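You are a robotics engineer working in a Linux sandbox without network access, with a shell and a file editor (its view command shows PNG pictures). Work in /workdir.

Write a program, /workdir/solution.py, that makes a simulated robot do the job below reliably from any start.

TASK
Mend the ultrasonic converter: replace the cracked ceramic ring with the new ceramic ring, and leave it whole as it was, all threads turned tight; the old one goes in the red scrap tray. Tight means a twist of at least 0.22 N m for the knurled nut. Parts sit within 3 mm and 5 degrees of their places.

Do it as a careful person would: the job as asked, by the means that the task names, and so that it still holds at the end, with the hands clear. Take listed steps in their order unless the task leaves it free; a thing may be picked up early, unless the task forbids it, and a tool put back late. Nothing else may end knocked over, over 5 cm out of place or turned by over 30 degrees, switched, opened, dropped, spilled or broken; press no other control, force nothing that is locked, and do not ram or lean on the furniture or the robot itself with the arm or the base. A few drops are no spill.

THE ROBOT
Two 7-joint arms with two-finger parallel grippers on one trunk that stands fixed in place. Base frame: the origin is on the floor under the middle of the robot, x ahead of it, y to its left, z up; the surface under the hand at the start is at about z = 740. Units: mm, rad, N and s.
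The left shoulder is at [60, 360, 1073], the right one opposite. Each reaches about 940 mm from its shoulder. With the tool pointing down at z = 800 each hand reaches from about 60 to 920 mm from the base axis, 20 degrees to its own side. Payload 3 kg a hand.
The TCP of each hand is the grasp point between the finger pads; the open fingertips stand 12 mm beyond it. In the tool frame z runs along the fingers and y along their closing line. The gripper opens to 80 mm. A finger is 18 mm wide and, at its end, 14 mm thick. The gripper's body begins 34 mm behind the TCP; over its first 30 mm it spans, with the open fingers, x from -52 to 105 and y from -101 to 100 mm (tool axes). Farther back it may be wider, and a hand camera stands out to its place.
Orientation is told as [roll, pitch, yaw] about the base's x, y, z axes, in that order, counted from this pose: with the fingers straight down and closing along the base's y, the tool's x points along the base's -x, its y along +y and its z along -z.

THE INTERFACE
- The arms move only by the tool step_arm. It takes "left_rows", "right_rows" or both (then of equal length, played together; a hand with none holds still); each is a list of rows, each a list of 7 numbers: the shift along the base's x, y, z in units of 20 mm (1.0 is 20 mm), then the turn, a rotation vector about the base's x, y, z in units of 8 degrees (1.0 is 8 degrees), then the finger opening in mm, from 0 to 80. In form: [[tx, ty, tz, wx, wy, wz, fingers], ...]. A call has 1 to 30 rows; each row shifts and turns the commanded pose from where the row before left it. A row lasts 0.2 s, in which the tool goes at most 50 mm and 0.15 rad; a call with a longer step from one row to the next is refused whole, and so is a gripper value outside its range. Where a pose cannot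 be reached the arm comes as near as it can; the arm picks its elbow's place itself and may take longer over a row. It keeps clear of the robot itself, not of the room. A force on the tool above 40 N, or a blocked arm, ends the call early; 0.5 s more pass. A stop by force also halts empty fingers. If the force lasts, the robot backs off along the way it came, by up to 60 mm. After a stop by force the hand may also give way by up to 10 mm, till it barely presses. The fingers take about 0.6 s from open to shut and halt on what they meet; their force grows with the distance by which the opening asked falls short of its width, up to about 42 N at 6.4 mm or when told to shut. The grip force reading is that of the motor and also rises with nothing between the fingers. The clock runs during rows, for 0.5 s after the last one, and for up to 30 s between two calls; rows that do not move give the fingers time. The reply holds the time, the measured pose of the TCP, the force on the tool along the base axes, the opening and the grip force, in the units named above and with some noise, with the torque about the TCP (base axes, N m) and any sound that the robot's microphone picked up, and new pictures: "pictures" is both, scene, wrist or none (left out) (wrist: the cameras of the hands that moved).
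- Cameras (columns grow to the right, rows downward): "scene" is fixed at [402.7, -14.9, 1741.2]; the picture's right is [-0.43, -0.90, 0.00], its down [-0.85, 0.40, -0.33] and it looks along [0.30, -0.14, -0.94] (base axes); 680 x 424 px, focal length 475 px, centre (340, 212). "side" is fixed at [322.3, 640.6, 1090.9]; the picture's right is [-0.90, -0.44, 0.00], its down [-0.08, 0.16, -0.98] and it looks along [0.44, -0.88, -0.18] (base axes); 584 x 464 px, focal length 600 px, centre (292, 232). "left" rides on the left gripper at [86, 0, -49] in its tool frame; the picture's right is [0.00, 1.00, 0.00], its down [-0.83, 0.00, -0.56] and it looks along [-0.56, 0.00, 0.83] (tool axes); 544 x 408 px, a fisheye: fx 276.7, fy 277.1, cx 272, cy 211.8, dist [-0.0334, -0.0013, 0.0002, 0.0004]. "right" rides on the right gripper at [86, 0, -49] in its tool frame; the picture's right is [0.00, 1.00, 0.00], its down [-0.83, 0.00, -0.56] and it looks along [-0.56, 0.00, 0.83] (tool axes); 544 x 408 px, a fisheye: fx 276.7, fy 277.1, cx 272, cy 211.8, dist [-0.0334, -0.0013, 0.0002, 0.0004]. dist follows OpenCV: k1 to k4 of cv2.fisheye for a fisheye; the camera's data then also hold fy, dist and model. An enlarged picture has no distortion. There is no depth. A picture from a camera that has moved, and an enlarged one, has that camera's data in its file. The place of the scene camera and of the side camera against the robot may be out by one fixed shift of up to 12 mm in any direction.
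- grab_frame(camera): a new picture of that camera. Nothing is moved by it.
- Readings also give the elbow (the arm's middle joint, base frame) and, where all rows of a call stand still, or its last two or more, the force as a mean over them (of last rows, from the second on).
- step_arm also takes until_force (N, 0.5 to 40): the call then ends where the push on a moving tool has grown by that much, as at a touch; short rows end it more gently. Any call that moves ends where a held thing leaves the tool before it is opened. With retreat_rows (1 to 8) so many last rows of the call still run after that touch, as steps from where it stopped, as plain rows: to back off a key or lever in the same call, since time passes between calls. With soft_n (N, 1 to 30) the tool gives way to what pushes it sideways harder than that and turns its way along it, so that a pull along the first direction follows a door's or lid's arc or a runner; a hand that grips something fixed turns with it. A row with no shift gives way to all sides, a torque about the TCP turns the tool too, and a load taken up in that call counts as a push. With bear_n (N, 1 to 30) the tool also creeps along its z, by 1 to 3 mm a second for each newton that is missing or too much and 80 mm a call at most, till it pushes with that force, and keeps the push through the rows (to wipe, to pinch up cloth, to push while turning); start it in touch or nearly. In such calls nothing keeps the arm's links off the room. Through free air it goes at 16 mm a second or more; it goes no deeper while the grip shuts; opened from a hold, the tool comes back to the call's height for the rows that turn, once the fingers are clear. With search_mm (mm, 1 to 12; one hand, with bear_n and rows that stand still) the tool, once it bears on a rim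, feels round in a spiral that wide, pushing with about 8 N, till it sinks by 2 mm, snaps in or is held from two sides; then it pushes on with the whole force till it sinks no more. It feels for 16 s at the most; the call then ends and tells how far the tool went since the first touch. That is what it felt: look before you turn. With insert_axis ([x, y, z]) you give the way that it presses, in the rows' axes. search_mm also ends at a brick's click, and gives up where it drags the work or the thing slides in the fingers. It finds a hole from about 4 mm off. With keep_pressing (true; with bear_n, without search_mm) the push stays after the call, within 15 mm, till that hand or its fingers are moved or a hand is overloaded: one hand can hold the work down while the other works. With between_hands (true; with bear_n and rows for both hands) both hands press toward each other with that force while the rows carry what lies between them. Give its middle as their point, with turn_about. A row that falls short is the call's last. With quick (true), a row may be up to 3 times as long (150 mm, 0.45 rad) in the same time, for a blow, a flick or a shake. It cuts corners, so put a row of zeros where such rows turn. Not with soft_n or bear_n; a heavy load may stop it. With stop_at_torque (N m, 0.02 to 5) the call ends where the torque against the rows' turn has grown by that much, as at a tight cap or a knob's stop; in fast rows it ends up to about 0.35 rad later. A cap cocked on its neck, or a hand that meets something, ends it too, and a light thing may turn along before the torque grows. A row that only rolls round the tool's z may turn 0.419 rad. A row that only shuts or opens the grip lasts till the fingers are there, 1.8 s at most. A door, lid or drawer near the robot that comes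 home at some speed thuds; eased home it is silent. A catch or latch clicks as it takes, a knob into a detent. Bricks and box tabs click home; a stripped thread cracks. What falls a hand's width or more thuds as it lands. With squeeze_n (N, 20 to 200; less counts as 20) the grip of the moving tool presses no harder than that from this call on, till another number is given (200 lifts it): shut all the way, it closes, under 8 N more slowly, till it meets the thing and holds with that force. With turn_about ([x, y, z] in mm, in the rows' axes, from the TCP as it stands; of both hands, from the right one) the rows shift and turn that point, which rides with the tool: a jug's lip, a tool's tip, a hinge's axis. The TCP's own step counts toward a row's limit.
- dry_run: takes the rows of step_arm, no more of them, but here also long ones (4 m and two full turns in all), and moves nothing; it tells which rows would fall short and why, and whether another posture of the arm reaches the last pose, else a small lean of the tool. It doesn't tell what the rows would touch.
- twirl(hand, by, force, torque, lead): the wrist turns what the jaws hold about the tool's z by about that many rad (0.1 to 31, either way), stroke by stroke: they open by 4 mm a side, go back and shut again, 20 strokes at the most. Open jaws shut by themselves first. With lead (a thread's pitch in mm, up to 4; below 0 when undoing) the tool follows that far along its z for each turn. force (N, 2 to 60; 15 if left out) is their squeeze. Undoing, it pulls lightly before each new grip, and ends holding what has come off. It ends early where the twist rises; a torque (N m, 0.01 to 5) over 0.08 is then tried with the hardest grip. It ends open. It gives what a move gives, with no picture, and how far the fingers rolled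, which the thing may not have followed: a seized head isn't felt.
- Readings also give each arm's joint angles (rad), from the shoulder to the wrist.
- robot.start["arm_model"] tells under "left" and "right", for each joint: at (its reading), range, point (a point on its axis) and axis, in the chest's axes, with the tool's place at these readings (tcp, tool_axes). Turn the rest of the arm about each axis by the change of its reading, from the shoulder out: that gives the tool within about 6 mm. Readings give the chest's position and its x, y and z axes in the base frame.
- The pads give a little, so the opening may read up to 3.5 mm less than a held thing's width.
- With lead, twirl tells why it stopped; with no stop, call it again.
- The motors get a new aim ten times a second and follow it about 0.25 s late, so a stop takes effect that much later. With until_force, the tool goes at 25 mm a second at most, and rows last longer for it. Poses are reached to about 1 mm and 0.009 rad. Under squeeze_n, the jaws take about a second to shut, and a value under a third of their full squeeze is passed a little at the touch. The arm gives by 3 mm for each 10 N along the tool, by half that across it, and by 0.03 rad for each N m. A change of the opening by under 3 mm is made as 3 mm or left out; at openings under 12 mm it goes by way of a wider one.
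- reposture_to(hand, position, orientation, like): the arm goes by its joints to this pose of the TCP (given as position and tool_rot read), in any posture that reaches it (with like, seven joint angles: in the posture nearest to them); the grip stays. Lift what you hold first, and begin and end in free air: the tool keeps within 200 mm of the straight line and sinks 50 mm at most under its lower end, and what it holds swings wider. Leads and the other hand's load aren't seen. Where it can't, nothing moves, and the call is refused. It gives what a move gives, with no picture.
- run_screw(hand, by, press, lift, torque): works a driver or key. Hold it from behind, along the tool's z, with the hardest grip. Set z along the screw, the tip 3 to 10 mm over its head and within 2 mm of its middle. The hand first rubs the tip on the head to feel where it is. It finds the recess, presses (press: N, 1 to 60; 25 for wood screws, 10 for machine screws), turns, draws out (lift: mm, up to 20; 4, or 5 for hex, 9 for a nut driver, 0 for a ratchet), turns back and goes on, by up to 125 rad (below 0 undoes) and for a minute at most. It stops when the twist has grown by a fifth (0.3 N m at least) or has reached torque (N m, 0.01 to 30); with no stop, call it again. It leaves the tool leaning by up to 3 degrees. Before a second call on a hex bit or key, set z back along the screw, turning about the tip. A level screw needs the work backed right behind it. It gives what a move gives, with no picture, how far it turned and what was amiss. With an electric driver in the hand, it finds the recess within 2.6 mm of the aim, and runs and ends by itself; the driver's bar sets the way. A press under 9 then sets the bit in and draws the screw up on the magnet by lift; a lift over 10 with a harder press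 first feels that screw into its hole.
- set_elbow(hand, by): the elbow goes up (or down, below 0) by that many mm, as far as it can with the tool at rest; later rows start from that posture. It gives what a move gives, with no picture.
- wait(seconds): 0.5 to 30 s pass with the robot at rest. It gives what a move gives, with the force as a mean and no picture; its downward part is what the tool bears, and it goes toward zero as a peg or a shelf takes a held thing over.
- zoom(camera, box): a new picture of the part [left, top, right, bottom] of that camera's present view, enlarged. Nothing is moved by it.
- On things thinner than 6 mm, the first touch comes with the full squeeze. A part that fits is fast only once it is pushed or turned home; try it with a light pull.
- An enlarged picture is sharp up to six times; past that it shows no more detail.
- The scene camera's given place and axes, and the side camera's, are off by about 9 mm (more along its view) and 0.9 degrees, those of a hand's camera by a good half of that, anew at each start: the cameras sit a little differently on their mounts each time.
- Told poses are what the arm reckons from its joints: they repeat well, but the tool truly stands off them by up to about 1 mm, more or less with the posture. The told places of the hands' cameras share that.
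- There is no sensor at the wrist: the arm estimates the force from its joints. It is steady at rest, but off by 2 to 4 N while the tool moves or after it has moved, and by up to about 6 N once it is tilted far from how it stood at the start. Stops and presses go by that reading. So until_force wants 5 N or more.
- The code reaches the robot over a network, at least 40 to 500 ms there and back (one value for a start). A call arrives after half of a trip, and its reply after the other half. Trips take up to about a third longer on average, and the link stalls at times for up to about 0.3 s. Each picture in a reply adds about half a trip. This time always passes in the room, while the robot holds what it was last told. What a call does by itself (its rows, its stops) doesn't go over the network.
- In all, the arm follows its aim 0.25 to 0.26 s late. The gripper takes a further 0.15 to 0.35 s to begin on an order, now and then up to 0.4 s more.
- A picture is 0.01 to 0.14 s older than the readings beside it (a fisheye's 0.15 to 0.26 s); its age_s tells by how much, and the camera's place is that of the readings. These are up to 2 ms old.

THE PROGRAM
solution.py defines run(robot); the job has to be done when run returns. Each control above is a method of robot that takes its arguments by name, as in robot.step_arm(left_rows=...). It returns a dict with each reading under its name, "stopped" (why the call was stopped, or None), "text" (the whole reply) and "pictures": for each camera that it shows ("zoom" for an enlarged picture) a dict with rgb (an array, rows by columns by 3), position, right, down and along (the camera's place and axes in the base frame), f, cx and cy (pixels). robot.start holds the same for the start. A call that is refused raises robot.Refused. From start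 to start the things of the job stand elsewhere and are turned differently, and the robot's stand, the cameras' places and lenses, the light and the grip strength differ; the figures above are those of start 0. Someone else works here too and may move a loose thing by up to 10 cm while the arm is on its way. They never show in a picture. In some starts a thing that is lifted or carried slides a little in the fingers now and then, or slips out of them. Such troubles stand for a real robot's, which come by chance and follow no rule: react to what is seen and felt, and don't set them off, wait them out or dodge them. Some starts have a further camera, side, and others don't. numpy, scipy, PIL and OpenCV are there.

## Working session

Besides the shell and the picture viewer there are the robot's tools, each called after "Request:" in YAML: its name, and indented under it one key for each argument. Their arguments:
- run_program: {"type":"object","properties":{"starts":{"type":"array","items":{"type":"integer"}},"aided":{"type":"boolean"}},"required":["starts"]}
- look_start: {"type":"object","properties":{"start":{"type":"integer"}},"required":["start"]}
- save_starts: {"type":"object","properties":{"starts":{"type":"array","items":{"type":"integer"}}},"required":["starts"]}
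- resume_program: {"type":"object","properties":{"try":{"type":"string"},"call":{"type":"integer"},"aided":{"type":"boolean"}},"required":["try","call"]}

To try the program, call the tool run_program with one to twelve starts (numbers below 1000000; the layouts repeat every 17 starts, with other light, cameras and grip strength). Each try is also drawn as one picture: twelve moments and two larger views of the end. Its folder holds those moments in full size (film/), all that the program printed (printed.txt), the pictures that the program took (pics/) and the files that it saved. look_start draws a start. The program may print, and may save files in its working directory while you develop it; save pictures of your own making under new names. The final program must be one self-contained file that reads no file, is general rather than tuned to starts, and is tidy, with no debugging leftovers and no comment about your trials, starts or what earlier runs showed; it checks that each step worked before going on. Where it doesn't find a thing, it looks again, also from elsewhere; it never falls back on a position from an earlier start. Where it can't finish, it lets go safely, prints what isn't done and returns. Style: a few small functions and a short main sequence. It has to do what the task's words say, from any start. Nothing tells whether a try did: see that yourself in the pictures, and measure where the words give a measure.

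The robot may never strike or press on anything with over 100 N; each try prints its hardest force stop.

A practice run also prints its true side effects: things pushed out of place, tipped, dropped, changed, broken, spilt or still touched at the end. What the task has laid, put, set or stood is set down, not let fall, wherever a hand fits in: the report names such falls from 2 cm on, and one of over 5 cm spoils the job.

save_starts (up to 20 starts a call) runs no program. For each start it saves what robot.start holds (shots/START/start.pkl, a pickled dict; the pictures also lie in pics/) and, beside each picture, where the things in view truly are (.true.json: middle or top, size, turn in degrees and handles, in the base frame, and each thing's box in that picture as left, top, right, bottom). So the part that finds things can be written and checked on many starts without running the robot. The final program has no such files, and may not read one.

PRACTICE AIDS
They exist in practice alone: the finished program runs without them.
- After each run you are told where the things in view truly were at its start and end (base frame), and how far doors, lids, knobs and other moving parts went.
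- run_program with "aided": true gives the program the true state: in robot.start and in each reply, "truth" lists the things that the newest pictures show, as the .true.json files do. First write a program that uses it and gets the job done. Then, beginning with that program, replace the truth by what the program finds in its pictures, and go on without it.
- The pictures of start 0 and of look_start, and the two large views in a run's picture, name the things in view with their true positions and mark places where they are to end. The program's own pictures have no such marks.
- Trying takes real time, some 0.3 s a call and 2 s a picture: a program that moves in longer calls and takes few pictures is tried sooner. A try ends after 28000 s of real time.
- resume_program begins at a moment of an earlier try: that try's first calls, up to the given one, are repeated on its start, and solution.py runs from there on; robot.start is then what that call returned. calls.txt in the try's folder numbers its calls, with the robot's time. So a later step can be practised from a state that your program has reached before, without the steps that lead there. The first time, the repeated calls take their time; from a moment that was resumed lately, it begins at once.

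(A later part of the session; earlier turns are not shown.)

View /workdir/v/a.png

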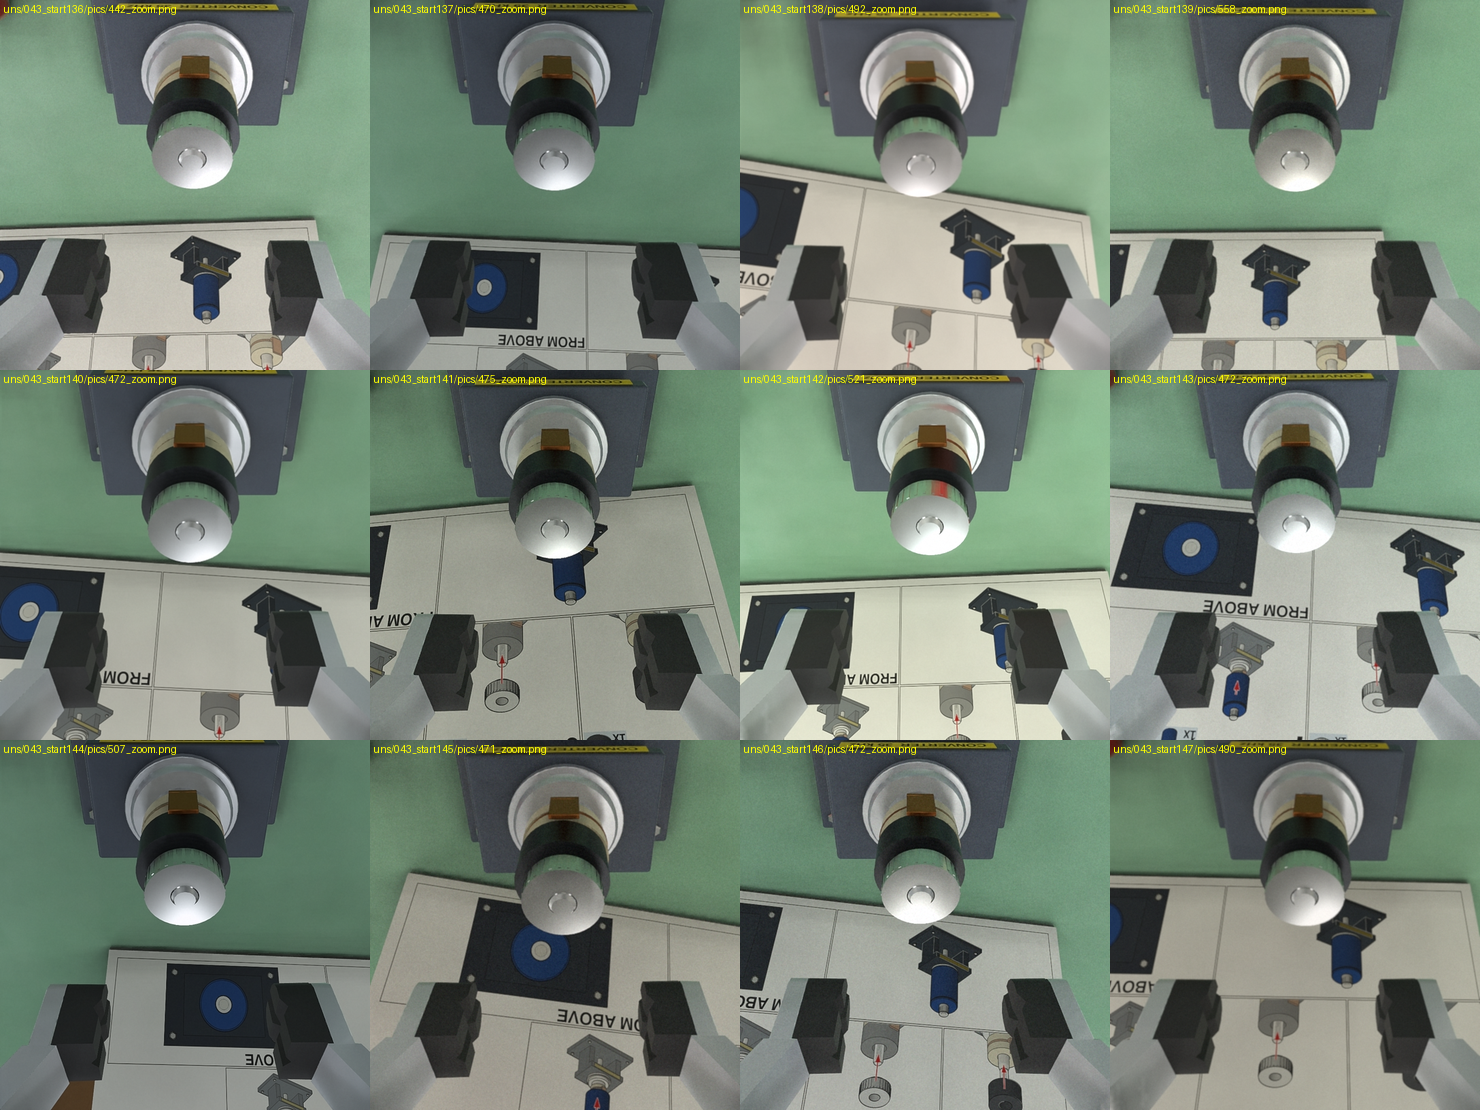

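View /workdir/v/b.png

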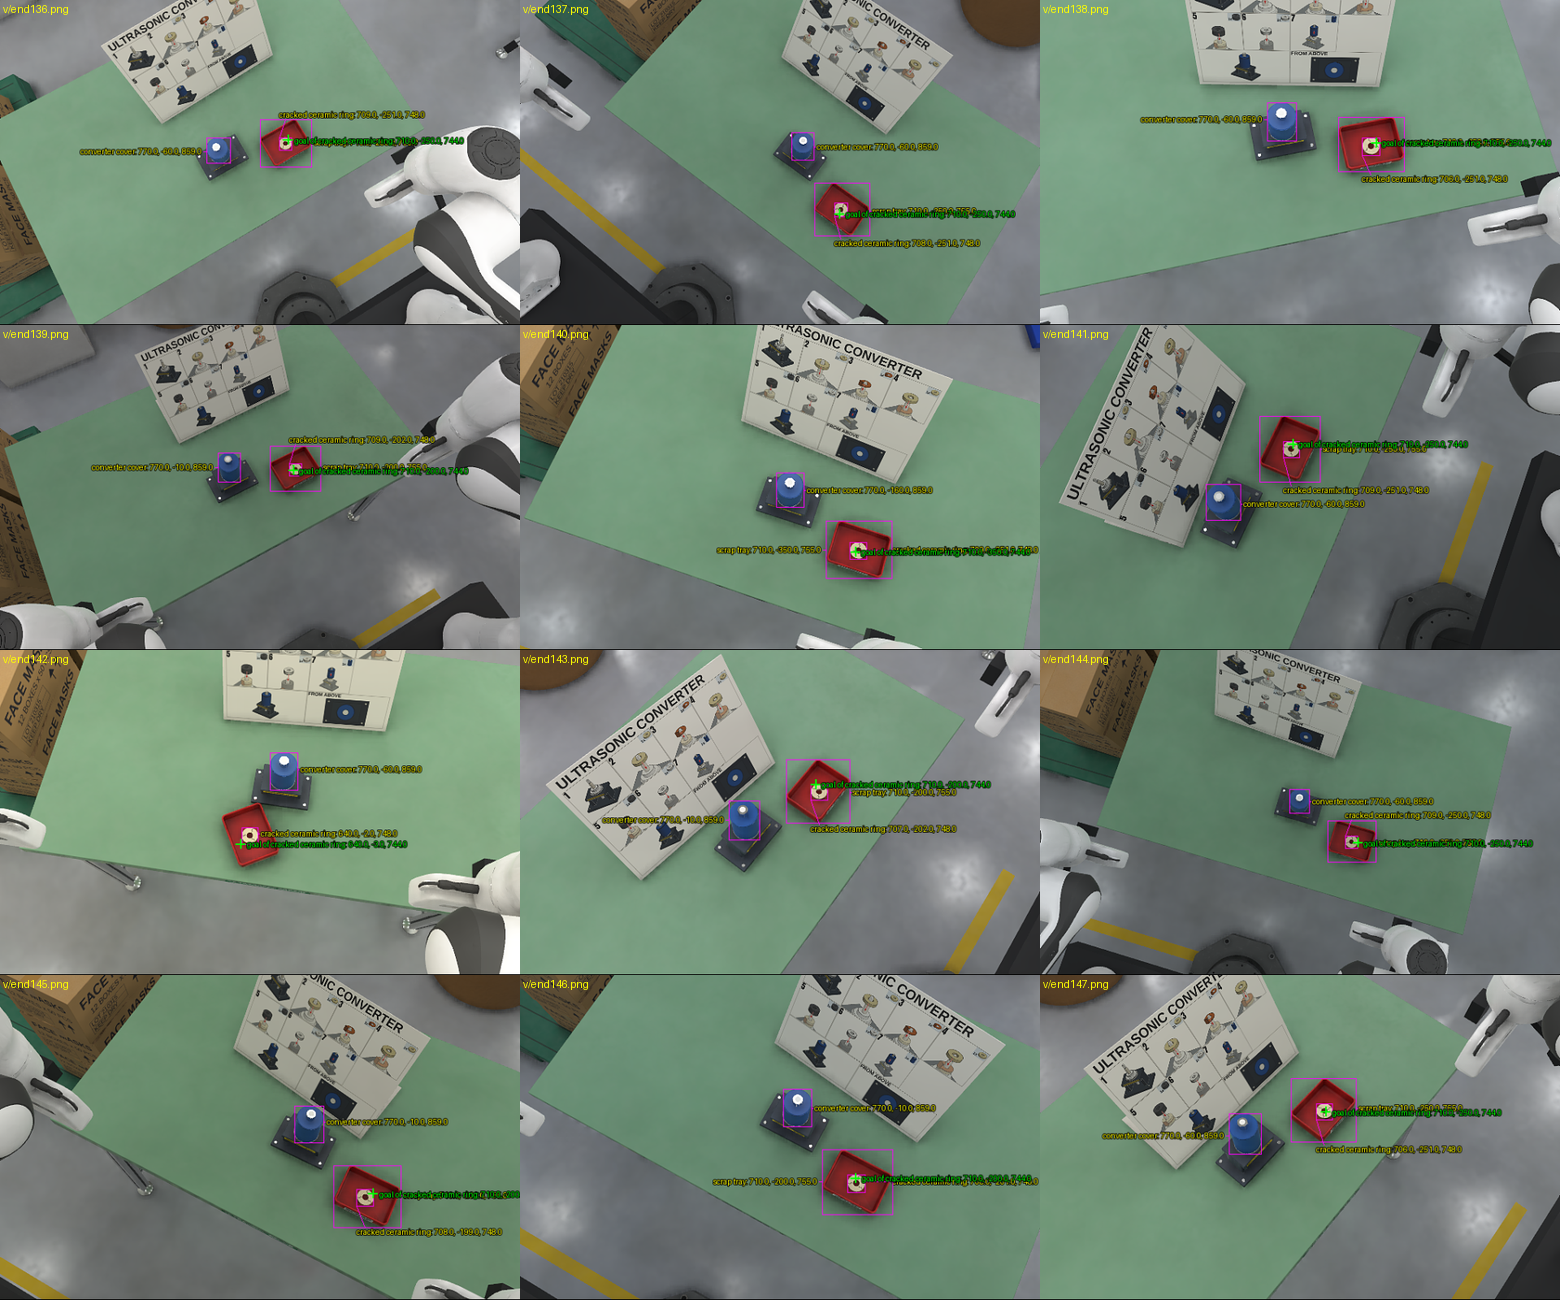

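```bash
cd /workdir && wc -l solution.py && cat src/*.py | cmp - solution.py && echo identical && python3 -m py_compile solution.py && echo compiles && grep -nE "open\(|imwrite|imread|pickle|truth|np\.(load|save)" solution.py; ls -d */ | head -30
```

```text
984 solution.py
identical
compiles
__pycache__/
pics/
runs/
scen/
shots/
src/
src_bak_027/
src_bak_035/
src_bak_040/
src_bak_043/
start0/
v/
```

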